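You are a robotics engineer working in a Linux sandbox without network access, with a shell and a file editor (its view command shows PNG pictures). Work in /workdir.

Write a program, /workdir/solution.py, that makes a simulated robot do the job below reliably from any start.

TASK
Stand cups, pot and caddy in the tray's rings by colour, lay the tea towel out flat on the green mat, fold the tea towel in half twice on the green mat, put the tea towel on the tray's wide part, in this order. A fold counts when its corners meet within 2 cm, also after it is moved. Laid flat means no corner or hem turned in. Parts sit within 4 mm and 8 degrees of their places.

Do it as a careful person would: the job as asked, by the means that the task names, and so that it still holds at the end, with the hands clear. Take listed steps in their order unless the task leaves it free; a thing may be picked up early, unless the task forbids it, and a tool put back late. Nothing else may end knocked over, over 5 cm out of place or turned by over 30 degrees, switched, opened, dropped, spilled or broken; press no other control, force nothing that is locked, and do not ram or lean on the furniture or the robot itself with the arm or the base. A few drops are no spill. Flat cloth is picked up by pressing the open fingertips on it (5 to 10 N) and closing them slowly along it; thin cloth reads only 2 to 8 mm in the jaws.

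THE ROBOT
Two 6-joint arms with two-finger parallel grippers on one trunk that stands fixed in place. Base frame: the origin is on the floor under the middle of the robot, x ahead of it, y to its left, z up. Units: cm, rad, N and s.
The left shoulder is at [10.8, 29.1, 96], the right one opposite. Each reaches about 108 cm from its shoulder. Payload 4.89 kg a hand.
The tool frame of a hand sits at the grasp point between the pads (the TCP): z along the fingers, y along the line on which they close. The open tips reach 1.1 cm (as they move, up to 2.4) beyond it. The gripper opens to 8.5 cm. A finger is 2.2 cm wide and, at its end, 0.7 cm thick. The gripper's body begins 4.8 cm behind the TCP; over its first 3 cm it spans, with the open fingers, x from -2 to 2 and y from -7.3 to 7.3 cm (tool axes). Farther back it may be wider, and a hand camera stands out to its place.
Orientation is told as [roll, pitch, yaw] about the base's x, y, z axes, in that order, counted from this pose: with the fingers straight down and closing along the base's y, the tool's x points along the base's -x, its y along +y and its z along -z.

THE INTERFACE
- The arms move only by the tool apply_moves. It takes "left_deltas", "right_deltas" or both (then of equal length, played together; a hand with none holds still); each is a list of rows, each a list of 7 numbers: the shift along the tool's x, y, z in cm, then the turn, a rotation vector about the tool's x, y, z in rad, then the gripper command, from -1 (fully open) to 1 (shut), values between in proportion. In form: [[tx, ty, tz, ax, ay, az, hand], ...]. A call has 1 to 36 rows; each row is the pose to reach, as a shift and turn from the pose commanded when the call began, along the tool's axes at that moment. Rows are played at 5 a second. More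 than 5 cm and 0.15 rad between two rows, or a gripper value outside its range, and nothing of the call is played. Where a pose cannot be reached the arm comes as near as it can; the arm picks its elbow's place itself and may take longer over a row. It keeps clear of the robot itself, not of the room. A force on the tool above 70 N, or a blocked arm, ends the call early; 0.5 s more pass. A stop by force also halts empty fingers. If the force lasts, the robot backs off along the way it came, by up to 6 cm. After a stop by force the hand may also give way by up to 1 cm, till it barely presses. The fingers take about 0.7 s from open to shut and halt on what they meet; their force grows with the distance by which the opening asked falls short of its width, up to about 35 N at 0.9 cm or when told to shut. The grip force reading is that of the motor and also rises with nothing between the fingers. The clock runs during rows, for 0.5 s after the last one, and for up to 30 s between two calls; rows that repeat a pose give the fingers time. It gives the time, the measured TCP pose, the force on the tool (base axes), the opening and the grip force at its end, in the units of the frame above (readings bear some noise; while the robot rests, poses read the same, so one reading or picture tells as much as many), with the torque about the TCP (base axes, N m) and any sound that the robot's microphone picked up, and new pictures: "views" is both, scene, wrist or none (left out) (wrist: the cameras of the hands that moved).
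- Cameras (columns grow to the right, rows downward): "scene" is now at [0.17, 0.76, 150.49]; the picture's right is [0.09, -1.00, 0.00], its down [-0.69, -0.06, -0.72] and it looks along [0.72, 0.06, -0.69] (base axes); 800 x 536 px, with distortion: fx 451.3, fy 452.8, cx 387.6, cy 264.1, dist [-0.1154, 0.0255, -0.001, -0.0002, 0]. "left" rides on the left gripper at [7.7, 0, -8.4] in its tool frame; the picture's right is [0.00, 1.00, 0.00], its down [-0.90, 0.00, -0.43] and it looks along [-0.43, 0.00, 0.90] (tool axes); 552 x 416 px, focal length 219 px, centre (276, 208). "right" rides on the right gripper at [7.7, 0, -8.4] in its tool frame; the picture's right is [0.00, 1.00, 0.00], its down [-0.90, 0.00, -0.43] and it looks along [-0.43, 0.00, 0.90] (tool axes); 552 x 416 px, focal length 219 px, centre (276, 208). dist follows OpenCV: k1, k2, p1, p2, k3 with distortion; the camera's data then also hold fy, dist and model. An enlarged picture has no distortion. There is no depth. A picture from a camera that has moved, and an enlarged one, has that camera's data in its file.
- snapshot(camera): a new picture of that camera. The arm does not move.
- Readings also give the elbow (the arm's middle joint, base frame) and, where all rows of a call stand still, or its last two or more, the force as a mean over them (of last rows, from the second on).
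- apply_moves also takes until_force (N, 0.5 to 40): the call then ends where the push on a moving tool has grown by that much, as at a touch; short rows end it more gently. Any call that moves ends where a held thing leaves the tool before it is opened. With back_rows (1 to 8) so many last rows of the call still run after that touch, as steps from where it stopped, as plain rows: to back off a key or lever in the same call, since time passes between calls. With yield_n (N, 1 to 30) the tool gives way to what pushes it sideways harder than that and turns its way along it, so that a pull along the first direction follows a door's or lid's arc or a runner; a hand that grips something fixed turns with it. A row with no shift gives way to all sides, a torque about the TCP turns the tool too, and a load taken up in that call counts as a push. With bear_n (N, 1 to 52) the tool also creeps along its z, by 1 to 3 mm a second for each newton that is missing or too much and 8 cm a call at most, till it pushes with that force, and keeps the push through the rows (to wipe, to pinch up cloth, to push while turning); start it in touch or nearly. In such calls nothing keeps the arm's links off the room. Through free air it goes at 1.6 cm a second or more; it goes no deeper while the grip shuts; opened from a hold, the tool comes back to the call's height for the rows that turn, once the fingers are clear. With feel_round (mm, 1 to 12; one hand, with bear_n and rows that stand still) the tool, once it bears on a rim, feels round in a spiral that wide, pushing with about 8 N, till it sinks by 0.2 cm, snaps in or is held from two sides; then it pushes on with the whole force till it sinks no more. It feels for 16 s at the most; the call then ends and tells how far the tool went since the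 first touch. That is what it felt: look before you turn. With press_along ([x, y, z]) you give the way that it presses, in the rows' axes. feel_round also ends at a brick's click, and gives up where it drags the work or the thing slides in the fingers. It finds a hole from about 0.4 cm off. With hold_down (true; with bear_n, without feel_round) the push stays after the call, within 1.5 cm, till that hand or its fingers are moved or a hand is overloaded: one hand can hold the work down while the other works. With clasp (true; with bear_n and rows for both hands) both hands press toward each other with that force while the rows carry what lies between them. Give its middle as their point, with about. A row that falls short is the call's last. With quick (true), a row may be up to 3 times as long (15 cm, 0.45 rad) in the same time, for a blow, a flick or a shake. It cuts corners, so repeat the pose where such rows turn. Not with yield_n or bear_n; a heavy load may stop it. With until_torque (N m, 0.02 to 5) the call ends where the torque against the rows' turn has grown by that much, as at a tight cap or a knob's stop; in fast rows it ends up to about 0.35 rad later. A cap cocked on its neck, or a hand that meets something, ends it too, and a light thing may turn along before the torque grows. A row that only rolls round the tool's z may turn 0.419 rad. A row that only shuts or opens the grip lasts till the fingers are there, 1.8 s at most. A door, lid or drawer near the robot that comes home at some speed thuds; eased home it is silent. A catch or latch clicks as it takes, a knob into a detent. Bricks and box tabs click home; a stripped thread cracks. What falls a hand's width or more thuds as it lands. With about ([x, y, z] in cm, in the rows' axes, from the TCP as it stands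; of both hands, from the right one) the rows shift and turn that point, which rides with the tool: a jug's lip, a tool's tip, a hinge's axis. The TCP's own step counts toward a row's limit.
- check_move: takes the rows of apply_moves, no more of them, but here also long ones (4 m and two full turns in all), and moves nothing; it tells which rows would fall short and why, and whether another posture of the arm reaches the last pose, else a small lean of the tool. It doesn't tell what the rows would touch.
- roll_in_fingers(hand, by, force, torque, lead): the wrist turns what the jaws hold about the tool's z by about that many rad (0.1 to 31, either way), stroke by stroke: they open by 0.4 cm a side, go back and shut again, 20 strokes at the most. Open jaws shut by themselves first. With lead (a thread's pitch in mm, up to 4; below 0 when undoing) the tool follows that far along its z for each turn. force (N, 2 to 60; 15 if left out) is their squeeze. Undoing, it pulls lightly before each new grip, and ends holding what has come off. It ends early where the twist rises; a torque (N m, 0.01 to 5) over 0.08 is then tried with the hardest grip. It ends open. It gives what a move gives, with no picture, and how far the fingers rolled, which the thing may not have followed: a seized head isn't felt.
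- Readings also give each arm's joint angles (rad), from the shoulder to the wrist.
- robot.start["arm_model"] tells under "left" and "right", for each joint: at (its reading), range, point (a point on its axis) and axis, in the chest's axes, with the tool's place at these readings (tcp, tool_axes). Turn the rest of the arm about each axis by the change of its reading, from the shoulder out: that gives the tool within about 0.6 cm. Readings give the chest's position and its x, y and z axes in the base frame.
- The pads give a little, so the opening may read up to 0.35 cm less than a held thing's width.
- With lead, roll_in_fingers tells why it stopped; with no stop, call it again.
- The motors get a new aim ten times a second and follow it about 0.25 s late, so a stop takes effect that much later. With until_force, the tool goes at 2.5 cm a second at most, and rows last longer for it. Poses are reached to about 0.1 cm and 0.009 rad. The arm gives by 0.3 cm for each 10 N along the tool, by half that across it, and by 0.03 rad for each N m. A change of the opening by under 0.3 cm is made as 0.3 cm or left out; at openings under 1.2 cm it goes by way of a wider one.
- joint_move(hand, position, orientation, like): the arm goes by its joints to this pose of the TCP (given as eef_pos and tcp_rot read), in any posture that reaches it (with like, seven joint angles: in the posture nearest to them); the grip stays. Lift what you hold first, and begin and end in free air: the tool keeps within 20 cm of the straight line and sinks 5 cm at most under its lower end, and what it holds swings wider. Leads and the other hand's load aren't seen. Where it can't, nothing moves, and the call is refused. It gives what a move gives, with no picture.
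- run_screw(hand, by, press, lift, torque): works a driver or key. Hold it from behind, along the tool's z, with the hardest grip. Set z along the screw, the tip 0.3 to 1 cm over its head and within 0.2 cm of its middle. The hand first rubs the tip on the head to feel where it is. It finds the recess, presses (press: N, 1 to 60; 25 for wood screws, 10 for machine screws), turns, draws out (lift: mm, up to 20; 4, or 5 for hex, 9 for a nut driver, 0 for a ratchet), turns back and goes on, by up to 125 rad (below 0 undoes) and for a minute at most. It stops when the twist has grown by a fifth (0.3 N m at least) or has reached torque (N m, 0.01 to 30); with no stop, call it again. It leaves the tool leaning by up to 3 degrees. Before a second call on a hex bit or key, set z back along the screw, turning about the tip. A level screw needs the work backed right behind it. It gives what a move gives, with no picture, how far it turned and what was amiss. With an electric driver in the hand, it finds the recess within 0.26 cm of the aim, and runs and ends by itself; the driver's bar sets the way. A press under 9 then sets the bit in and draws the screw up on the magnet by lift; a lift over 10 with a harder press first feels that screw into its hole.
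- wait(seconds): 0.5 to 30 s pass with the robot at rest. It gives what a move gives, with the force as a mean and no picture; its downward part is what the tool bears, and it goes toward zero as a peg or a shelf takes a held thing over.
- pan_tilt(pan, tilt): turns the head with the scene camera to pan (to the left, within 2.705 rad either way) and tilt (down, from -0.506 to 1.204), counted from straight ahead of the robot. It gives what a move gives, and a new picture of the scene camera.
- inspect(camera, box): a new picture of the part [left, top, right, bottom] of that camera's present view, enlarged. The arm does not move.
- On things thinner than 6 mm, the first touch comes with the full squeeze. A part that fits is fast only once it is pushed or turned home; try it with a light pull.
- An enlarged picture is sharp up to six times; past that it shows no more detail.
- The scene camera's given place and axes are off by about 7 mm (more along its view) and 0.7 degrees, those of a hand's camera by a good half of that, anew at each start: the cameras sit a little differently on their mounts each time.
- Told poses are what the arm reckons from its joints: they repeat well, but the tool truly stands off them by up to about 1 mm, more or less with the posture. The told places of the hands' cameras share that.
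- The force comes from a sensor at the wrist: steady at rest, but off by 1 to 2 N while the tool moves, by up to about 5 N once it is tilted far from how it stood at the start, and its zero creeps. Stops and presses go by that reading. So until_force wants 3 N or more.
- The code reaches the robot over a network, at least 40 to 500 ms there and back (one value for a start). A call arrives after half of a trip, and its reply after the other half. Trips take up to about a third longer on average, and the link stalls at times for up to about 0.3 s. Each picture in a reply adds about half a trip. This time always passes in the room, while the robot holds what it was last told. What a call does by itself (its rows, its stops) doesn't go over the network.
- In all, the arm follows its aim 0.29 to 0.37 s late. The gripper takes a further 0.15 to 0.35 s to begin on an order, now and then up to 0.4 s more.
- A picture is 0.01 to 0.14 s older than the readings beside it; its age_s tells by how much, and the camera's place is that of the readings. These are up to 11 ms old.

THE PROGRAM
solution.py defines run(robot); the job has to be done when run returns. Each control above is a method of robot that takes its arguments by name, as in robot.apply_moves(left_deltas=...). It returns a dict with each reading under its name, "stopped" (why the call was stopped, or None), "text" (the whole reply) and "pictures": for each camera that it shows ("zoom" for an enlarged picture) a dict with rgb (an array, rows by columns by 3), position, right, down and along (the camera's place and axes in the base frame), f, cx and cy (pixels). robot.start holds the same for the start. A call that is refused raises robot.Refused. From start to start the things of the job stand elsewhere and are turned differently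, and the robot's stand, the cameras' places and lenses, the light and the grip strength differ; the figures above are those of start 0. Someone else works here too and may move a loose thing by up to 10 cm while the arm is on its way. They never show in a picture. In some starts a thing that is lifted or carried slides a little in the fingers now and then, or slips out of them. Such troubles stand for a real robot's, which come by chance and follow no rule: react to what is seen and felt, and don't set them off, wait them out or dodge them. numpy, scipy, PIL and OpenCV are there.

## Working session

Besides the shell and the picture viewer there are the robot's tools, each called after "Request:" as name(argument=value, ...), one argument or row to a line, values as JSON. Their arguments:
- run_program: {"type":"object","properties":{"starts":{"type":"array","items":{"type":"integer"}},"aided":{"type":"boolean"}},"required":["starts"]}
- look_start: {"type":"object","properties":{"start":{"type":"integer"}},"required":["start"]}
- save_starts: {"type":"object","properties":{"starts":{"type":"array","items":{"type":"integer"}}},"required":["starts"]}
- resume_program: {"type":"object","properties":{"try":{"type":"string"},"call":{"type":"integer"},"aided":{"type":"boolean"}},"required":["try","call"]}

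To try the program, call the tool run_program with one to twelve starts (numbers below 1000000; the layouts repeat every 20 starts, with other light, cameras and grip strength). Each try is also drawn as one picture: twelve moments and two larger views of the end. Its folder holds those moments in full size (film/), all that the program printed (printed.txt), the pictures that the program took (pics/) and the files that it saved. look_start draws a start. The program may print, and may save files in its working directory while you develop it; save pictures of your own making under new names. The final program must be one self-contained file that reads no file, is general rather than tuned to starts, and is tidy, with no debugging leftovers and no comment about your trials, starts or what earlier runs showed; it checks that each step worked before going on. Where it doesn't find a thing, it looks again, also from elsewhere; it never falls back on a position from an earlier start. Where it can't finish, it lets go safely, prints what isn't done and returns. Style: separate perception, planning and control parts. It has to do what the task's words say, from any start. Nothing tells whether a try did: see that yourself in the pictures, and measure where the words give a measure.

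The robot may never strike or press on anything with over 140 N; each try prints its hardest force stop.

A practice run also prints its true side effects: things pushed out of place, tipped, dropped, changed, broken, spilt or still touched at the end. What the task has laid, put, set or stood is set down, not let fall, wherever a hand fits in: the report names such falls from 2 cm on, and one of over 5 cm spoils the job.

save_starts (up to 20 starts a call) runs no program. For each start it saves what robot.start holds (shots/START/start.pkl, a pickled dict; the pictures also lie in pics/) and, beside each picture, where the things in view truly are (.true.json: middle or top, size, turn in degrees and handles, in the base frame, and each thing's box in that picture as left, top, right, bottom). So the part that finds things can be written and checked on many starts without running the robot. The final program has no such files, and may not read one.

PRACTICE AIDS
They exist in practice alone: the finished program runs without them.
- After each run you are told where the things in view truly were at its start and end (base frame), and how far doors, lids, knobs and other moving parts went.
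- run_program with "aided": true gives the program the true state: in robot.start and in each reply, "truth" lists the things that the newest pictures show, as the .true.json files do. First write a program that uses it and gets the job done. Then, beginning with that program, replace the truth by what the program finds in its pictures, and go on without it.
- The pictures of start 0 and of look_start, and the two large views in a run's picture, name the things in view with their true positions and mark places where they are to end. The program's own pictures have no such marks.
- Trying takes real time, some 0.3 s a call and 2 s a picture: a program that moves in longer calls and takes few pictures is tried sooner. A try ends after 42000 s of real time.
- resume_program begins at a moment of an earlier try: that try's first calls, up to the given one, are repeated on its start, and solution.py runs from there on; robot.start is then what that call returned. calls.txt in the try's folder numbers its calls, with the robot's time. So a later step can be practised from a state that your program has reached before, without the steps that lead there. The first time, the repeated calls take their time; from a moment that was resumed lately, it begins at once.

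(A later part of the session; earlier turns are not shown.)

```bash
cd /workdir; cat src/26_things.py src/30_towel.py
```

```text
# ======================================================================================
# Perception: cups, pot, caddy and tray
# ======================================================================================

@dataclass(frozen=True)
class Kind:
    """A round thing: its body's profile and the level circles seen on it, as (height, radius)."""
    name: str
    count: int
    has_colour: object
    profile: tuple
    circles: tuple
    height: float

    @property
    def radius(self):
        return max(radius for _, radius in self.profile)

    def outline(self, view, foot):
        return joined([silhouette(view, foot, self.profile, 40)]
                      + [circle(foot + z * UP, radius, round(8 * radius) + 4)
                         for z, radius in self.circles])


CUP = Kind("cup", 2, is_green, ((0, 2.05), (0.6, 2.22), (2, 2.65), (3.5, 2.76), (5.13, 2.8)),
           ((5.13, 2.8), (5.13, 2.48)), 5.2)
POT = Kind("pot", 1, is_white, ((0, 2.33), (0.8, 2.55), (1.7, 2.68), (2.6, 2.72), (4.24, 2.62)),
           ((4.24, 2.62), (5.45, 0.61)), 5.7)
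CADDY = Kind("caddy", 1, is_red, ((0, 2.33), (4.9, 2.45), (5.68, 2.45)), ((5.68, 2.45),), 5.7)
KINDS = (CUP, POT, CADDY)


@dataclass(eq=False)
class Thing:
    kind: Kind
    foot: np.ndarray
    score: float = 0.0


@dataclass
class Tray:
    """The tray; `yaw` points from its rings to its wide part."""
    centre: np.ndarray
    yaw: float
    table_z: float

    HALF, WALL, HEIGHT, FLOOR = 14.2, 0.6, 1.95, 0.6
    RING_ROW, RING_PITCH, RING_HEIGHT, RING_RADII = 10.16, 6.8, 1.32, (2.51, 2.96)
    DIVIDER = (6.17, 6.67)

    @property
    def floor_z(self):
        return self.table_z + self.FLOOR

    @property
    def footprint(self):
        return Rectangle(self.centre, heading(self.yaw), 2 * self.HALF, 2 * self.HALF)

    @property
    def wide_part(self):
        inner, divider = self.HALF - self.WALL, self.DIVIDER[0]
        return Rectangle(self.centre + (inner - divider) / 2 * heading(self.yaw),
                         left_of(heading(self.yaw)), 2 * inner, inner + divider)

    def seat(self, ring):
        """The middle of a ring's floor."""
        ahead = heading(self.yaw)
        return at_height(self.centre - self.RING_ROW * ahead
                         + (ring - 1.5) * self.RING_PITCH * left_of(ahead), self.floor_z)

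    def ground_at(self, xy):
        return self.floor_z if self.footprint.margin(xy) > 0 else self.table_z

    def outline(self, fine=True):
        """The top edges of rings and walls, or only their middle lines."""
        def edges_of(pair):
            return pair if fine else [np.mean(pair)]

        ahead = at_height(heading(self.yaw), 0.0)
        aside = np.cross(UP, ahead)
        top = at_height(self.centre, self.table_z + self.HEIGHT)
        parts = [circle(self.seat(ring) + (self.RING_HEIGHT - self.FLOOR) * UP, radius, 24)
                 for ring in range(4) for radius in edges_of(self.RING_RADII)]
        walls = [(sign * offset * out, run) for out, run in ((ahead, aside), (aside, ahead))
                 for sign in (-1, 1) for offset in edges_of((self.HALF - self.WALL, self.HALF))]
        walls += [(-offset * ahead, aside) for offset in edges_of(self.DIVIDER)]
        stations = np.linspace(-12, 12, 14)[:, None]
        parts += [(top + middle + stations * run, np.tile(run, (14, 1))) for middle, run in walls]
        return joined(parts)


def hidden_by(view, points, things):
    """Which points lie behind any of the things, as a camera sees them."""
    hidden = np.zeros(len(points), bool)
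    for thing in things:
        for z in np.arange(0.0, thing.kind.height + 0.6, 1.0) + thing.foot[2]:
            share = (z - points[:, 2]) / (view.position[2] - points[:, 2])
            crossing = points[:, :2] + share[:, None] * (view.position[:2] - points[:, :2])
            near = np.linalg.norm(crossing - thing.foot[:2], axis=1) < thing.kind.radius + 0.3
            hidden |= near & (share > 0)
    return hidden


def refine_tray(views, tray, things=(), reach=0.8):
    """The tray's exact pose near a guess, and how well it fits (0 to 1)."""
    def posed(pose):
        return Tray(pose[:2], pose[2] / 10, tray.table_z)

    def outline_in(view, pose):
        points, tangents = posed(pose).outline()
        shown = ~hidden_by(view, points, things) & view.project(points)[1]
        return points[shown], tangents[shown]

    def moved(points, pose, change):
        pivot = at_height(pose[:2], 0.0)
        return (points - pivot) @ turn(change[2] / 10 * UP).T + pivot + at_height(change, 0.0)

    def best_near(edge_maps, pose, span, step):
        shifts, options = square_of_shifts(span, step), []
        for twist in np.arange(-span, span + step / 2, step):
            scores = best_agreement(edge_maps, lambda view: outline_in(view, pose + twist * UP),
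                                    shifts)
            options.append((scores.max(), pose + shifts[np.argmax(scores)] + twist * UP))
        return max(options, key=lambda option: option[0])

    edge_maps = [Edges(view, at_height(tray.centre, tray.table_z), 0.05) for view in views]
    pose = best_near(edge_maps, np.r_[tray.centre, 10 * tray.yaw], reach, 0.1)[1]
    pose = fit_outline(edge_maps, outline_in, moved, pose, (0.18, 0.12))
    return posed(pose), best_near(edge_maps, pose, 0.0, 1.0)[0]


def find_tray(views, low, high, z):
    """The tray within a region, or None."""
    tops = [TopView(view, low, high, z + 1.2, 0.5) for view in views]
    wood = np.mean([np.float32(is_wood(top.rgb) & top.seen) for top in tops], axis=0)
    inside, around = disc(27), disc(42) - np.pad(disc(36), 6)
    density = (cv2.filter2D(wood, -1, inside / inside.sum(), borderType=cv2.BORDER_CONSTANT)
               - cv2.filter2D(wood, -1, around / around.sum(), borderType=cv2.BORDER_CONSTANT) / 2)
    centre = tops[0].place(np.unravel_index(np.argmax(density), density.shape))
    edge_maps = [Edges(view, at_height(centre, z), 0.4) for view in views]
    shifts, options = square_of_shifts(4.0, 0.5), []
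    for yaw in np.radians(np.arange(0, 360, 3)):
        outline = Tray(centre, yaw, z).outline(fine=False)
        scores = best_agreement(edge_maps, lambda view: outline, shifts)
        options.append((scores.max(), Tray(centre + shifts[np.argmax(scores), :2], yaw, z)))
    tray, fit = refine_tray(views, max(options, key=lambda option: option[0])[1])
    return tray if fit > 0.35 else None


def ring_kinds(views, tray):
    """The kind of thing whose colour each ring's floor has; None if they don't make the set."""
    votes = np.zeros((4, len(KINDS)))
    for view, ring in itertools.product(views, range(4)):
        colours, seen = view.sample(view.rgb, tray.seat(ring) + square_of_shifts(1.0, 0.5))
        votes[ring] += [(kind.has_colour(colours) & seen).sum() for kind in KINDS]
    kinds = [KINDS[index] for index in np.argmax(votes, axis=1)]
    return kinds if all(kinds.count(kind) == kind.count for kind in KINDS) else None


def colour_share(views, kind, feet):
    """How much of the flank has the kind's colour, if such a thing stood at each foot."""
    matching, shown = np.zeros(len(feet)), np.zeros(len(feet))
    for view in views:
        facing = at_height(view.position - feet, 0.0)
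        facing /= np.linalg.norm(facing, axis=1, keepdims=True)
        aside = np.cross(UP, facing)
        spots = np.array([feet + 1.6 * facing + step * aside + z * UP
                          for step in (-1.2, 0.0, 1.2) for z in (2.0, 3.3)])
        colours, seen = view.sample(view.rgb, spots)
        matching += (kind.has_colour(colours) & seen).sum(axis=0)
        shown += seen.sum(axis=0)
    return matching / np.maximum(shown, 6)


def refine_thing(views, thing, reach, plane=np.eye(3)[:2]):
    """A thing's exact place near a guess, with how well it fits (0 to 1).

    It is looked for along the two directions of plane: over the table, unless told otherwise.
    """
    kind, shifts = thing.kind, square_of_shifts(reach, 0.1)[:, :2] @ plane
    edge_maps = [Edges(view, thing.foot, 0.06) for view in views]
    scores = best_agreement(edge_maps, lambda view: kind.outline(view, thing.foot), shifts)
    foot = fit_outline(edge_maps, kind.outline,
                       lambda points, _, change: points + plane @ change @ plane,
                       thing.foot + shifts[np.argmax(scores)], (0.2, 0.12))
    score = best_agreement(edge_maps, lambda view: kind.outline(view, foot), np.zeros((1, 3)))
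    return Thing(kind, foot, float(score[0]))


def search_kind(views, kind, low, high, tray):
    """Places in a region where a thing of this kind seems to stand, the likeliest first."""
    block = 4.8
    edge_maps = [Edges(view, at_height((low + high) / 2, tray.table_z), 0.22) for view in views]
    shifts, candidates = square_of_shifts(block / 2, 0.3), []
    for xy in itertools.product(*(np.arange(a + block / 2, b, block) for a, b in zip(low, high))):
        middle = at_height(xy, tray.ground_at(xy))
        likely = shifts[colour_share(views, kind, middle + shifts) > 0.45]
        if len(likely):
            scores = best_agreement(edge_maps, lambda view: kind.outline(view, middle), likely)
            candidates.append(Thing(kind, middle + likely[np.argmax(scores)], scores.max()))
    found = []
    for rough in apart(candidates)[:kind.count + 3]:
        foot = at_height(rough.foot, tray.ground_at(rough.foot))
        found.append(refine_thing(views, Thing(kind, foot), 0.5))
    return [thing for thing in apart(found) if thing.score > 0.3]


def apart(things):
    """The things by falling score, without those that overlap a better one."""
    kept = []
    for thing in sorted(things, key=lambda thing: -thing.score):
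        if all(distance(thing.foot[:2], other.foot[:2]) > 4.5 for other in kept):
            kept.append(thing)
    return kept


def find_things(views, low, high, tray):
    """The cups, pot and caddy that stand in a region; some may be missing."""
    found = apart(thing for kind in KINDS for thing in search_kind(views, kind, low, high, tray))
    return [thing for kind in KINDS
            for thing in [other for other in found if other.kind is kind][:kind.count]]


# ======================================================================================
# Perception: the towel
# ======================================================================================

TOWEL_LENGTH, TOWEL_WIDTH = 43.5, 29.0
TOWEL_AREA = TOWEL_LENGTH * TOWEL_WIDTH
STRIPE_PITCH, STRIPE_WIDTH = 4.83, 1.2


def thin_blue(rgb, seen, cell):
    """Which cells of a top view are blue and too narrow for anything but a stripe."""
    blue = is_blue(rgb) & seen
    return blue & ~opened(blue, 2.0 / cell)


def stripe_spots(view, low, high, z, spacing=2.0):
    """Places at height z in a region where the towel's blue stripes are seen."""
    top = TopView(view, low, high, z, 0.25)
    stripes = thin_blue(top.rgb, top.seen, top.cell)
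    spots = top.grid[stripes & heaviest_patch(closed(stripes, 12), stripes)]
    return spacing * np.unique(np.rint(spots / spacing), axis=0)


def stripes_end(spots, outward):
    """Where the stripes of a heap end on one side, and the way that they run there."""
    near_end = spots[spots @ outward > (spots @ outward).max() - 5.0]
    gaps = (near_end[:, None] - near_end).reshape(-1, 2)
    gaps = gaps[np.linalg.norm(gaps, axis=1) < 3.0]
    way = np.linalg.eigh(gaps.T @ gaps + 0.1 * len(gaps) * np.outer(outward, outward))[1][:, 1]
    way = way * np.sign(way @ outward)
    last = near_end[near_end @ way > (near_end @ way).max() - 3.0] @ left_of(way)
    return (near_end @ way).max() * way + (last.min() + last.max()) / 2 * left_of(way), way


@dataclass(eq=False)
class Tip:
    """A point of the towel's outline that juts out, with the directions of its two edges.

    likeness (0 to 1) tells how much it looks like one of the towel's own corners; then
    `along` follows the long hem.
    """
    place: np.ndarray
    along: np.ndarray
    across: np.ndarray
    likeness: float


class TowelView:
    """The towel's outline and stripes, as one view shows them on a plain, level ground."""

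    CELL = 0.15

    def __init__(self, view, ground, z, has_ground_colour):
        corners = ground.corners(2.0)
        self.top = top = TopView(view, corners.min(axis=0), corners.max(axis=0), z + 0.15, self.CELL)
        rgb = cv2.GaussianBlur(top.rgb, (0, 0), 0.8)
        within = (ground.margin(top.grid) > 0.35) & top.seen
        self.stripes = thin_blue(rgb, within, self.CELL)
        self.bare = has_ground_colour(rgb) & within
        if self.bare.any():
            tints = np.stack(chroma(rgb), axis=-1)
            usual = np.median(tints[self.bare], axis=0)
            self.bare &= tints @ usual > usual @ usual / 2
        cloth = heaviest_patch(opened(within & ~self.bare, 2), self.stripes)
        self.outline = self.trace_outline(cloth) if (cloth & self.stripes).any() else np.zeros((0, 2))
        cloth = np.zeros(cloth.shape, np.uint8)
        if len(self.outline):
            self.outline = self.sharpened(self.outline, view, z + 0.15)
            cv2.fillPoly(cloth, [np.int32(np.rint((self.outline - top.low) / self.CELL))[:, ::-1]], 1)
        self.area = cloth.sum() * self.CELL ** 2
        self.is_open = self.area > 0.75 * TOWEL_AREA
        self.depth = (ndimage.distance_transform_edt(cloth)
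                      - ndimage.distance_transform_edt(1 - cloth)) * self.CELL

    def trace_outline(self, cloth, step=0.2):
        """Evenly spaced points round the cloth, counterclockwise."""
        contours = cv2.findContours(np.uint8(cloth), cv2.RETR_EXTERNAL, cv2.CHAIN_APPROX_NONE)[0]
        points = self.top.place(max(contours, key=len)[::-1, 0, ::-1])
        points = ndimage.gaussian_filter1d(points, 1.0, axis=0, mode="wrap")
        if cv2.contourArea(np.float32(points), oriented=True) < 0:
            points = points[::-1]
        travelled = np.r_[0, np.cumsum(np.linalg.norm(np.diff(points, axis=0), axis=1))]
        stations = np.arange(0, travelled[-1], step)
        return np.stack([np.interp(stations, travelled, axis) for axis in points.T], axis=1)

    @staticmethod
    def sharpened(outline, view, z):
        """The outline, moved sideways to where the picture changes most steeply."""
        tangents = ndimage.gaussian_filter1d(outline, 2.0, axis=0, order=1, mode="wrap")
        normals = tangents[:, ::-1] * (1, -1) / (np.linalg.norm(tangents, axis=1)[:, None] + 1e-9)
        offsets = np.arange(-0.9, 0.61, 0.05)
        colours = view.sample(view.rgb, at_height(
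            outline[:, None] + offsets[:, None] * normals[:, None], z))[0]
        steepness = np.linalg.norm(ndimage.gaussian_filter1d(colours, 1.5, axis=1, order=1), axis=2)
        shifts = offsets[np.argmax(steepness * (np.abs(offsets + 0.1) < 0.45), axis=1)]
        return outline + ndimage.median_filter(shifts, 7, mode="wrap")[:, None] * normals

    def rectangle(self):
        """The rectangle that fits the outline best, and how far the two are apart at most."""
        def shaped(values):
            return Rectangle(values[:2], heading(values[2]), *values[3:])

        rough = Rectangle.around(self.outline)
        best = shaped(optimize.least_squares(
            lambda values: shaped(values).margin(self.outline),
            [*rough.centre, angle_of(rough.along), rough.length, rough.width],
            loss="soft_l1", f_scale=0.2).x)
        gaps = np.linalg.norm(best.corners()[:, None] - self.outline, axis=2).min(axis=1)
        return best, max(np.abs(best.margin(self.outline)).max(), gaps.max())

    def stripe_normals(self):
        """The direction across each stripe as a complex number of twice its angle; else zero."""
        dx, dy = np.gradient(ndimage.gaussian_filter(np.float32(self.stripes), 2.0))
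        doubled = ndimage.gaussian_filter((dx + 1j * dy) ** 2, 4.0)
        return self.stripes * doubled / (np.abs(doubled) + 1e-9)

    def striped_share(self, start, end):
        """The share of a line beside which stripes run along it, as they do by an open long hem."""
        across = left_of(unit(end - start))
        normals = self.top.lookup(self.stripe_normals, np.linspace(start, end, 24)[2:-2, None]
                                  + np.arange(-5.5, 5.6, 0.3)[:, None] * across)
        return ((normals / complex(*across) ** 2).real > 0.8).any(axis=1).mean()

    def tips(self):
        """The outline's jutting points."""
        ahead, behind = (np.roll(self.outline, shift, axis=0) - self.outline for shift in (-10, 10))
        angles = (np.arctan2(*behind.T[::-1]) - np.arctan2(*ahead.T[::-1])) % (2 * math.pi)
        sharpest = (angles == ndimage.minimum_filter1d(angles, 15, mode="wrap")) & (angles < 2.35)
        return [self.tip_at(index) for index in np.flatnonzero(sharpest)]

    def tip_at(self, index):
        """The tip at a point of the outline, read as the kind of corner that it resembles most."""
        sides = [self.outline.take(index + way * np.arange(3, 19), axis=0, mode="wrap")
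                 for way in (1, -1)]
        lines = [(side.mean(axis=0), unit(side[8:].mean(axis=0) - side[:8].mean(axis=0)))
                 for side in sides]
        (a, first), (b, second) = lines
        crossing = a + first * np.linalg.lstsq(np.c_[first, -second], b - a, rcond=None)[0][0]
        place = crossing if distance(crossing, self.outline[index]) < 0.8 else self.outline[index]
        bend = max(np.abs((side - middle) @ left_of(way)).max()
                   for side, (middle, way) in zip(sides, lines))
        squareness = math.exp(-(first @ second / 0.45) ** 2 - (bend / 0.5) ** 2)
        squareness *= self.top.lookup(self.bare, place - 0.7 * unit(first + second))
        return max((Tip(place, along, across, squareness * self.match(place, along, across, blue_hem))
                    for along, across in ((first, second), (second, first))
                    for blue_hem in (True, False)), key=lambda tip: tip.likeness)

    def match(self, corner, along, across, blue_hem):
        """How well (0 to 1) the stripes next to a point are those at a corner of the towel."""
        def blue_at(depths):
            runs = np.linspace(0.6, 3.6, 11)[:, None, None]
            return self.top.lookup(self.stripes, corner + runs * along + depths[:, None] * across)

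        white_width = STRIPE_PITCH - STRIPE_WIDTH
        stripe = (0.0 if blue_hem else white_width) + STRIPE_WIDTH * np.array([0.15, 0.5, 0.85])
        gap = (STRIPE_WIDTH if blue_hem else 0.0) + np.linspace(0.5, white_width - 0.7, 6)
        return float(blue_at(stripe).any(axis=1).mean() * (1 - blue_at(gap).mean()) ** 4)
```

```bash
cd /workdir; cat src/40_reach.py src/42_grasps.py src/44_pinches.py src/46_tracks.py
```

```text
# ======================================================================================
# Planning: what the arms reach, and the hand's shape
# ======================================================================================

HANDS = ("left", "right")
CAMERA_PLACE = np.array([7.7, 0.0, -8.4])
CAMERA_AXES = np.array([[0.0, 1.0, 0.0], [-0.903, 0.0, -0.43], [-0.43, 0.0, 0.903]])
CAMERA_AIM = np.array([-0.243, 0.0, 0.97])
FINGER_HALF_WIDTH, FINGER_THICKNESS = 1.1, 0.75


class Trouble(Exception):
    """A step cannot go on as it was planned."""


class Arm:
    """Which poses one arm can take, from the robot's description of its joints."""

    def __init__(self, start, hand):
        model = start["arm_model"][hand]
        points, axes = np.array(model["point"], float), np.array(model["axis"], float)
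        tcp, fingers = np.array(model["tcp"], float), np.array(model["tool_axes"][2], float)
        links = np.diff(points[[1, 3, 4]], axis=0)
        self.base = points[0] + start["chest position"]
        self.span = np.linalg.norm(np.cross(links, axes[1]), axis=1).sum()
        self.wrist_length = abs((points[6] - points[5]) @ axes[5])
        self.hand_length = (tcp - points[5]) @ fingers
        self.side_offset = (tcp - self.hand_length * fingers - points[0]) @ axes[1]
        self.roll_limit = model["range"][6][1] - 0.15
        self.turns_yaw = np.array([axes[0, 2], 0, 0, 0, 0, 0, axes[6, 2]])

    def rough_yaw(self, joint_angles):
        """The hand's yaw with its whole turns, which the orientation alone doesn't tell."""
        return float(self.turns_yaw @ joint_angles)

    def outward(self, place):
        return unit(place[:2] - self.base[:2])

    def reaches(self, pose, spare=1.2):
        fingers = pose.axes[:, 2]
        wrist = pose.position - self.hand_length * fingers - self.base
        azimuth = angle_of(wrist) - math.asin(self.side_offset / max(math.hypot(*wrist[:2]), 20))
        hinge = at_height(left_of(heading(azimuth)), 0.0)
        forearm_end = wrist - self.wrist_length * unit(np.cross(fingers, hinge))
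        stretch = np.linalg.norm(np.cross(forearm_end, hinge))
        return stretch < self.span - spare and abs(pose.yaw - azimuth) < self.roll_limit

    def placing(self, tool_point, place, yaw, lean=(0.0, 0.0)):
        """The pose that puts a tool point at a place, leaned outward as far as that takes."""
        for extra in np.arange(0.0, 1.2, 0.04):
            pose = Pose.placing(tool_point, place, yaw, lean + extra * self.outward(place))
            if self.reaches(pose):
                return pose
        raise Trouble(f"{np.round(place)} is out of reach")

    def eased(self, pose):
        """The pose itself or, if it is a little too far, leaned outward about the fingertips."""
        if self.reaches(pose, 0.7):
            return pose
        return self.placing(SHUT_TIP, pose.place_of(SHUT_TIP), pose.yaw, pose.lean)

    def viewpoint(self, target, standoff, yaw=0.0, tilt=0.0):
        """A pose from which the hand's camera has the target in view, clear of the fingers."""
        return self.placing(CAMERA_PLACE + standoff * CAMERA_AIM, target, yaw, tilt * heading(yaw))


def tip_reach(opening):
    """How far the fingertips stand out beyond the TCP."""
    return math.sqrt(5.7 ** 2 - (opening / 2 - 0.5) ** 2) - 3.3


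SHUT_TIP = tip_reach(0.0) * UP


def hand_shape(opening):
    """The hand as balls in tool axes: their centres and radii."""
    tip, inner = tip_reach(opening), opening / 2
    balls = [(x, side * (inner + y), tip - back, 0.0) for side in (-1, 1)
             for x in (-FINGER_HALF_WIDTH, 0.0, FINGER_HALF_WIDTH)
             for y in (0.0, FINGER_THICKNESS) for back in (0.0, 1.2, 2.4, 3.6)]
    balls += [(x, side * (inner + y), tip - back, 0.7) for side in (-1, 1) for x in (-0.7, 0.7)
              for y, back in ((1.0, 4.4), (1.8, 5.4), (2.4, 6.8))]
    balls += [(0.0, y, -6.8, 2.0) for y in np.linspace(-inner - 1, inner + 1, 5)]
    balls += [(0.0, 0.0, z, 4.2) for z in (-11.0, -15.0, -19.0)] + [(0.0, 0.0, -24.0, 6.0)]
    balls += [(CAMERA_PLACE[0], y, CAMERA_PLACE[2] - 1.0, 2.8) for y in (-1.0, 1.0)]
    balls = np.array(balls)
    return balls[:, :3], balls[:, 3]


def path_rows(paths, pace):
    """Poses for each row along the hands' paths, evenly spaced and gentle at both ends."""
    rows = {hand: [] for hand in paths}
    legs = len(next(iter(paths.values()))) - 1
    for leg in range(legs):
        ends = {hand: path[leg:leg + 2] for hand, path in paths.items()}
        count = math.ceil(max(max(distance(a.position, b.position) / pace, a.turn_to(b) / 0.14)
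                              for a, b in ends.values()) + 1e-6)
        marks = list(np.arange(1.0, count + 1))
        if count > 1:
            marks = [0.4] * (leg == 0) + marks[:-1] + [count - 0.4] * (leg == legs - 1) + marks[-1:]
        for hand, (a, b) in ends.items():
            rows[hand] += [a.toward(b, mark / count) for mark in marks]
    return rows


# ======================================================================================
# Planning: how to hold a round thing on its way to a ring
# ======================================================================================

PAD_POINT = np.array([0.0, 0.0, 0.9])
CARRY_HEIGHT = 7.2
PICK_GAP, RELEASE_GAP, SQUEEZE = 1.6, 0.6, 0.7


@dataclass
class Grasp:
    """Jaws round an upright thing, leaned about their closing line so that it stays upright."""
    yaw: float
    lean: float
    lift: float = 0.0

    @property
    def foot_in_hand(self):
        """Where the thing's foot is meant to be, in tool axes."""
        sine, cosine = math.sin(self.lean), math.cos(self.lean)
        height = 1.95 + self.lift + cosine + FINGER_HALF_WIDTH * abs(sine)
        return PAD_POINT + height * np.array([sine, 0.0, cosine])

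    def holding(self, tool_point, place):
        return Pose.placing(tool_point, place, self.yaw, self.lean * heading(self.yaw))

    def pose(self, foot):
        return self.holding(self.foot_in_hand, foot)


class Obstacles:
    """What stands on the table: the tray, upright things and the heaped towel."""

    def __init__(self, tray, things, towel_spots):
        self.tray = tray
        self.posts = np.array([[*thing.foot[:2], thing.kind.radius, thing.foot[2] + thing.kind.height]
                               for thing in things]).reshape(-1, 4)
        self.soft_posts = np.array([[*spot, 1.5, tray.table_z + 5.0]
                                    for spot in towel_spots]).reshape(-1, 4)

    @staticmethod
    def room(aside, above):
        return np.hypot(np.maximum(aside, 0), np.maximum(above, 0)) + np.minimum(
            np.maximum(aside, above), 0)

    def room_to_posts(self, posts, centres, radii):
        aside = np.linalg.norm(centres[:, None, :2] - posts[:, :2], axis=2) - posts[:, 2]
        room = self.room(aside, centres[:, 2:] - posts[:, 3]) - radii[:, None]
        return room.min(initial=math.inf)

    def leave_room_for(self, pinch):
        """Whether a hand that pinches cloth is clear of the things and of the tray's walls."""
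        centres, radii = hand_shape(pinch.opening)
        room = max(-self.tray.footprint.margin(pinch.spot), self.tray.wide_part.margin(pinch.spot))
        return (room > pinch.opening / 2 + 1.3
                and self.room_to_posts(self.posts, pinch.pose.place_of(centres), radii) > 0.5)

    def crowding(self, pose, shape):
        """A cost for how near the hand comes to anything; infinite where it would touch."""
        centres, radii = pose.place_of(shape[0]), shape[1]
        heights = centres[:, 2] - self.tray.table_z
        to_tray = self.room(-self.tray.footprint.margin(centres), heights - Tray.HEIGHT)
        to_things = self.room_to_posts(self.posts, centres, radii)
        to_flats = (np.minimum(to_tray, heights) - radii).min()
        if min(to_things, to_flats) < 0.25:
            return math.inf
        return (0.5 / min(to_things, 1.8) + 0.1 / min(to_flats, 0.6)
                + 0.15 * max(0.0, -self.room_to_posts(self.soft_posts, centres, radii)))


def plan_carry(arm, thing, goal, obstacles):
    """The cheapest way to bring a thing to a goal: cost, grasp at its place, grasp at the goal."""
    def options(foot, gap, lean, lift):
        shape = hand_shape(2 * thing.kind.radius + gap)
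        rise = (obstacles.tray.table_z + CARRY_HEIGHT - foot[2]) * UP
        for yaw in np.arange(-3.2, 3.2, 0.16):
            grasp = Grasp(yaw, lean, lift)
            pose = grasp.pose(foot)
            if arm.reaches(pose.shifted(rise), 1.5) and arm.reaches(pose, 1.5):
                cost = obstacles.crowding(pose, shape) + 0.04 * abs(yaw)
                if cost < math.inf:
                    yield cost, grasp

    best = (math.inf, None, None)
    for lean, lift in sorted(itertools.product(np.arange(-0.9, 0.91, 0.1), (0.0, 0.6)),
                             key=lambda pair: abs(pair[0])):
        extra = 1.2 * lean ** 2 + 0.5 * lift
        if extra < best[0]:
            ends = itertools.product(options(thing.foot, PICK_GAP, lean, lift),
                                     options(goal, RELEASE_GAP, lean, lift))
            plans = [(extra + a + b + 0.06 * abs(pick.yaw - place.yaw), pick, place)
                     for (a, pick), (b, place) in ends]
            best = min(plans + [best], key=lambda plan: plan[0])
    return best


def ring_order(arm, tray):
    """The rings along their row from the far end on, so that the hand needn't reach over any."""
    far_first = distance(tray.seat(0), arm.base) > distance(tray.seat(3), arm.base)
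    return (0, 1, 2, 3) if far_first else (3, 2, 1, 0)


# ======================================================================================
# Planning: where to pinch the towel
# ======================================================================================

AHEAD, LEFTWARD = np.array([1.0, 0.0]), np.array([0.0, 1.0])
SIDE = {"left": 1, "right": -1}
TRAIL = {hand: unit([0.35, side]) for hand, side in SIDE.items()}  # from a hand to the tail it lays
PINCH_OPENINGS = {1: 3.5, 2: 6.0, 4: 8.0}  # by layers: only a high ridge takes the lower ones along


@dataclass
class Pinch:
    """Open fingertips set down at a spot; the ridge that they raise has the hand's yaw."""
    arm: Arm
    spot: np.ndarray
    ridge: np.ndarray
    opening: float
    pose: Pose

    def at(self, xy, z, turned=0.0, lean=(0.0, 0.0)):
        """The pose that has the shut fingertips at another place."""
        return self.arm.placing(SHUT_TIP, at_height(xy, z), self.pose.yaw + turned, np.array(lean))


def turn_between(first, second):
    return wrap(angle_of(second) - angle_of(first))


def plan_pinch(arm, spot, ridge, z, opening, later_ridge=None):
    """The handiest way to set both fingertips down astride a ridge, or None; and its cost.

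    The hand leans only about its closing line. With a later ridge, it may face either way,
    and has room to be turned to that.
    """
    half_turns = (0,) if later_ridge is None else (0, -1, 1, -2, 2)
    turned = 0.0 if later_ridge is None else turn_between(ridge, later_ridge)
    best = (None, math.inf)
    for half_turn, lean in itertools.product(half_turns, np.arange(-0.7, 0.71, 0.05)):
        yaw = angle_of(ridge) + half_turn * math.pi
        cost = 2 * lean ** 2 + 0.3 * (half_turn % 2) + 0.03 * abs(yaw)
        if cost < best[1] and abs(yaw + turned) < arm.roll_limit - 0.7:
            tips = at_height(spot, z + FINGER_HALF_WIDTH * abs(math.sin(lean)))
            pose = Pose.placing(tip_reach(opening) * UP, tips, yaw, lean * heading(yaw))
            if arm.reaches(pose) and arm.reaches(pose.shifted(4.0 * UP)):
                best = (Pinch(arm, spot, ridge, opening, pose), cost)
    return best


def spot_near(towel, tip, ridge, opening, spare):
    """The place next to a tip at which both fingertips come down well within the cloth."""
    spots = tip.place + square_of_shifts(7.0, 0.2)[:, :2]
    spots = np.vstack([spots[towel.top.lookup(towel.depth, spots) > 0], tip.place])
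    pads = np.array([a * FINGER_HALF_WIDTH * ridge + b * opening / 2 * left_of(ridge)
                     for a in (-1, 1) for b in (-1, 1)])
    depths = towel.top.lookup(towel.depth, spots[:, None] + pads).min(axis=1)
    return spots[np.argmin(np.linalg.norm(spots - tip.place, axis=1)
                           + 4.0 * spare * np.maximum(spare - depths, 0))]


class Misses:
    """Where the towel was tried in vain; there the next pinch goes further in, and wider."""

    def __init__(self):
        self.places = []

    def count(self, place):
        return sum(distance(place, other) < 6.0 for other in self.places)


def plan_tip_pinch(arm, towel, tip, ridge, z, misses, later_ridge):
    """A pinch at a tip, and its cost. If the arm can't reach it otherwise, it is set askew."""
    count = min(misses.count(tip.place), 3)
    opening = PINCH_OPENINGS[1] + 0.7 * count
    for skew in (0.0, 0.3, -0.3, 0.6, -0.6):
        skewed = heading(angle_of(ridge) + skew)
        spot = spot_near(towel, tip, skewed, opening, 0.75 + 0.4 * count)
        pinch, cost = plan_pinch(arm, spot, skewed, z, opening, later_ridge)
        if pinch:
            return pinch, cost + abs(skew)
    return None, math.inf


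def plan_spread(arms, towel, z, misses):
    """Pinches at the two tips that are likeliest to be the ends of a long hem, or None; and the
    way in which to lay the towel out, which is such that the hem leads and doesn't fold back."""
    best = (0.0, None, None)
    for pair in itertools.permutations(towel.tips(), 2):
        span, line = distance(pair[0].place, pair[1].place), unit(pair[0].place - pair[1].place)
        may_be_hem = span < TOWEL_LENGTH + 2
        if span < TOWEL_WIDTH + 1 or line[1] < 0.3 or (towel.is_open and not may_be_hem):
            continue
        corners = [tip for hand, tip in zip(HANDS, pair) if -SIDE[hand] * tip.along @ line > 0.92]
        as_hem = (may_be_hem * (1 + 2 * sum(tip.likeness for tip in corners))
                  * towel.striped_share(pair[0].place, pair[1].place) ** 2)
        merit = (math.prod((0.4 + tip.likeness) * 0.6 ** misses.count(tip.place) for tip in pair)
                 * (0.5 + as_hem) * min(span / TOWEL_LENGTH, 1.05) ** 4)
        pinches = {}
        for hand, tip in zip(HANDS, pair):
            pinches[hand], cost = plan_tip_pinch(arms[hand], towel, tip, -SIDE[hand] * line, z,
                                                 misses, -SIDE[hand] * LEFTWARD)
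            merit *= math.exp(-0.5 * cost)
        if merit > best[0]:
            body_is_near = sum(tip.likeness * tip.across @ left_of(line) for tip in corners) > 0.5
            best = (merit, pinches, AHEAD if body_is_near else -AHEAD)
    return best[1:]


def plan_lift(arms, towel, z, misses):
    """A hand and its pinch at the tip that is likeliest to be a corner, or None."""
    best = (0.0, None)
    for tip, hand in itertools.product(towel.tips(), HANDS):
        pinch, cost = plan_tip_pinch(arms[hand], towel, tip, unit(tip.along + tip.across), z,
                                     misses, TRAIL[hand])
        merit = ((0.3 + tip.likeness) * distance(tip.place, towel.outline.mean(axis=0))
                 * 0.5 ** misses.count(tip.place) * math.exp(-cost))
        if merit > best[0]:
            best = (merit, (hand, pinch))
    return best[1]


def plan_fetch(arm, spots, obstacles, misses):
    """A pinch on a heap that is known by its stripes: at its left end, else where there is room."""
    heap = Rectangle.around(spots)
    end, outward = stripes_end(spots, heap.along * np.sign(heap.along[1]))
    places = [end - inset * outward for inset in (2.6, 4.0)]
    places += sorted(spots[::max(len(spots) // 40, 1)], key=lambda spot: distance(spot, end))
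    for spot in places[min(misses.count(end), 1):]:
        opening = PINCH_OPENINGS[1] + 1.2 * min(misses.count(spot), 3)
        z = obstacles.tray.ground_at(spot)
        pinch, _ = plan_pinch(arm, spot, -outward, z, opening, TRAIL["left"])
        if pinch and misses.count(spot) < 4 and obstacles.leave_room_for(pinch):
            return pinch
    return None


def plan_slide(arms, towel, way, goal_x, least, z):
    """First and last poses of hands that press near the towel's leading corners and slide
    them the given way, to goal_x but at least so far."""
    inside = towel.top.grid[towel.depth > 2.7]
    spots = {hand: inside[np.argmax(inside @ (way + SIDE[hand] * LEFTWARD))] for hand in HANDS}
    if spots["left"][1] - spots["right"][1] < 20:
        raise Trouble("the towel offers no two corners to slide it by")
    wanted = np.array([(goal_x - spot[0]) * way[0] - 2.7 for spot in spots.values()])
    shifts = np.clip(wanted.mean(), least, 12.0) + np.clip(wanted - wanted.mean(), -2.0, 2.0)
    slides = {}
    for (hand, spot), shift in zip(spots.items(), shifts):
        ends = at_height([spot, spot + shift * way], 0.0)
        farther = ends[np.argmax(ends[:, 0])]
        pinch, _ = plan_pinch(arms[hand], farther[:2], AHEAD, z, PINCH_OPENINGS[1])
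        if pinch is None:
            raise Trouble("the towel's far side is out of reach")
        slides[hand] = [pinch.pose.shifted(end - farther) for end in ends]
    return slides


def plan_crease(arms, middle, way, length, z, layers):
    """Pinches near both ends of a crease that is to be, or None. `way` points to the left hand's."""
    pinches = {}
    for hand in HANDS:
        ridge = -SIDE[hand] * way if abs(way[1]) > 0.7 else way * np.sign(way[0])
        spot = middle + SIDE[hand] * (length / 2 - 1.6 - 0.2 * layers) * way
        pinches[hand], _ = plan_pinch(arms[hand], spot, ridge, z, PINCH_OPENINGS[layers])
    return pinches if all(pinches.values()) else None


# ======================================================================================
# Planning: the paths that lay, fold and drag the towel
# ======================================================================================

@dataclass
class Hold:
    """Two pinches that are carried as one. A bearing is that from the right one to the left."""
    pinches: dict

    def __post_init__(self):
        left, right = (self.pinches[hand].spot for hand in HANDS)
        self.middle, self.bearing = (left + right) / 2, angle_of(left - right)
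        self.span = distance(left, right)

    def paths(self, stations):
        """Each hand's poses at stations of middle, z, bearing and, if given, lean."""
        return {hand: [pinch.at(middle + SIDE[hand] * self.span / 2 * heading(bearing), z,
                                wrap(bearing - self.bearing), *lean)
                       for middle, z, bearing, *lean in stations]
                for hand, pinch in self.pinches.items()}

    def lifting(self, middle, bearing, table_z, height):
        """Stations that lift the cloth clear and then bring it over another place."""
        return [(self.middle + gone * (middle - self.middle), table_z + risen * height,
                 self.bearing + gone * wrap(bearing - self.bearing))
                for gone, risen in ((0.0, 0.3), (0.1, 0.8), (0.5, 1.0), (1.0, 1.0))]


def laying_track(hang, travel, last_height):
    """(Distance gone, height) of a hand that lays hanging cloth out behind itself.

    The tail starts well clear and meets the table at a shallow angle, so that it isn't turned
    under. At the end the cloth is dragged a little, which smooths it.
    """
    return [(0.0, hang + 2.8), (9.0, hang - 1.6),
            (min(0.85 * hang + 6.0, travel - 4.0), 0.2 * hang + 1.0),
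            (travel - 2.0, last_height + 1.0), (travel, last_height)]


def rounded(corners):
    """A smooth path along a polygon."""
    points = np.array(corners, float)
    for _ in range(3):
        cuts = np.minimum(0.25, 6.0 / np.linalg.norm(np.diff(points, axis=0), axis=1))[:, None]
        steps = np.diff(points, axis=0) * cuts
        inner = np.stack([points[:-1] + steps, points[1:] - steps], axis=1).reshape(-1, 2)
        points = np.vstack([points[:1], inner[1:-1], points[-1:]])
    return points


def trailing_headings(path, first, length=4.0):
    """The headings along a path of something that is towed and starts with the first."""
    headings = [first]
    for step in np.diff(path, axis=0):
        askew = wrap(angle_of(step) - headings[-1])
        headings.append(headings[-1] + askew * (1 - math.exp(-np.linalg.norm(step) / length)))
    return headings


def way_into(tray):
    """The direction in which to enter the wide part, over one of its short sides."""
    along = tray.wide_part.along
    return along * np.sign(along @ (AHEAD + LEFTWARD))


def towing_track(tray, start, first_heading, lead):
    """(Place, z, heading) of a hand that tows the folded towel low over the table and the rim.

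    It ends as far beyond the wide part's middle as the hand leads the towel's middle. Hanging
    freely, the layers would shift against each other.
    """
    way, middle = way_into(tray), tray.wide_part.centre
    run_up = middle - (Tray.HALF + 11.0) * way
    swing = 2.0 * unit(run_up - start) @ left_of(way) * left_of(way)  # the tail cuts the corner
    corners = rounded([start, run_up + swing, middle + lead * way])
    gone = np.r_[0, np.cumsum(np.linalg.norm(np.diff(corners, axis=0), axis=1))]
    stations = np.linspace(0, gone[-1], int(gone[-1] / 2.2) + 2)
    path = np.stack([np.interp(stations, gone, axis) for axis in corners.T], axis=1)
    past_rim = stations - (gone[-1] - lead - Tray.HALF)
    heights = np.interp(past_rim, (-14.0, -5.0, 3.0, Tray.HALF + lead), (3.0, 6.3, 6.3, 1.7))
    return list(zip(path, tray.table_z + heights, trailing_headings(path, first_heading)))
```

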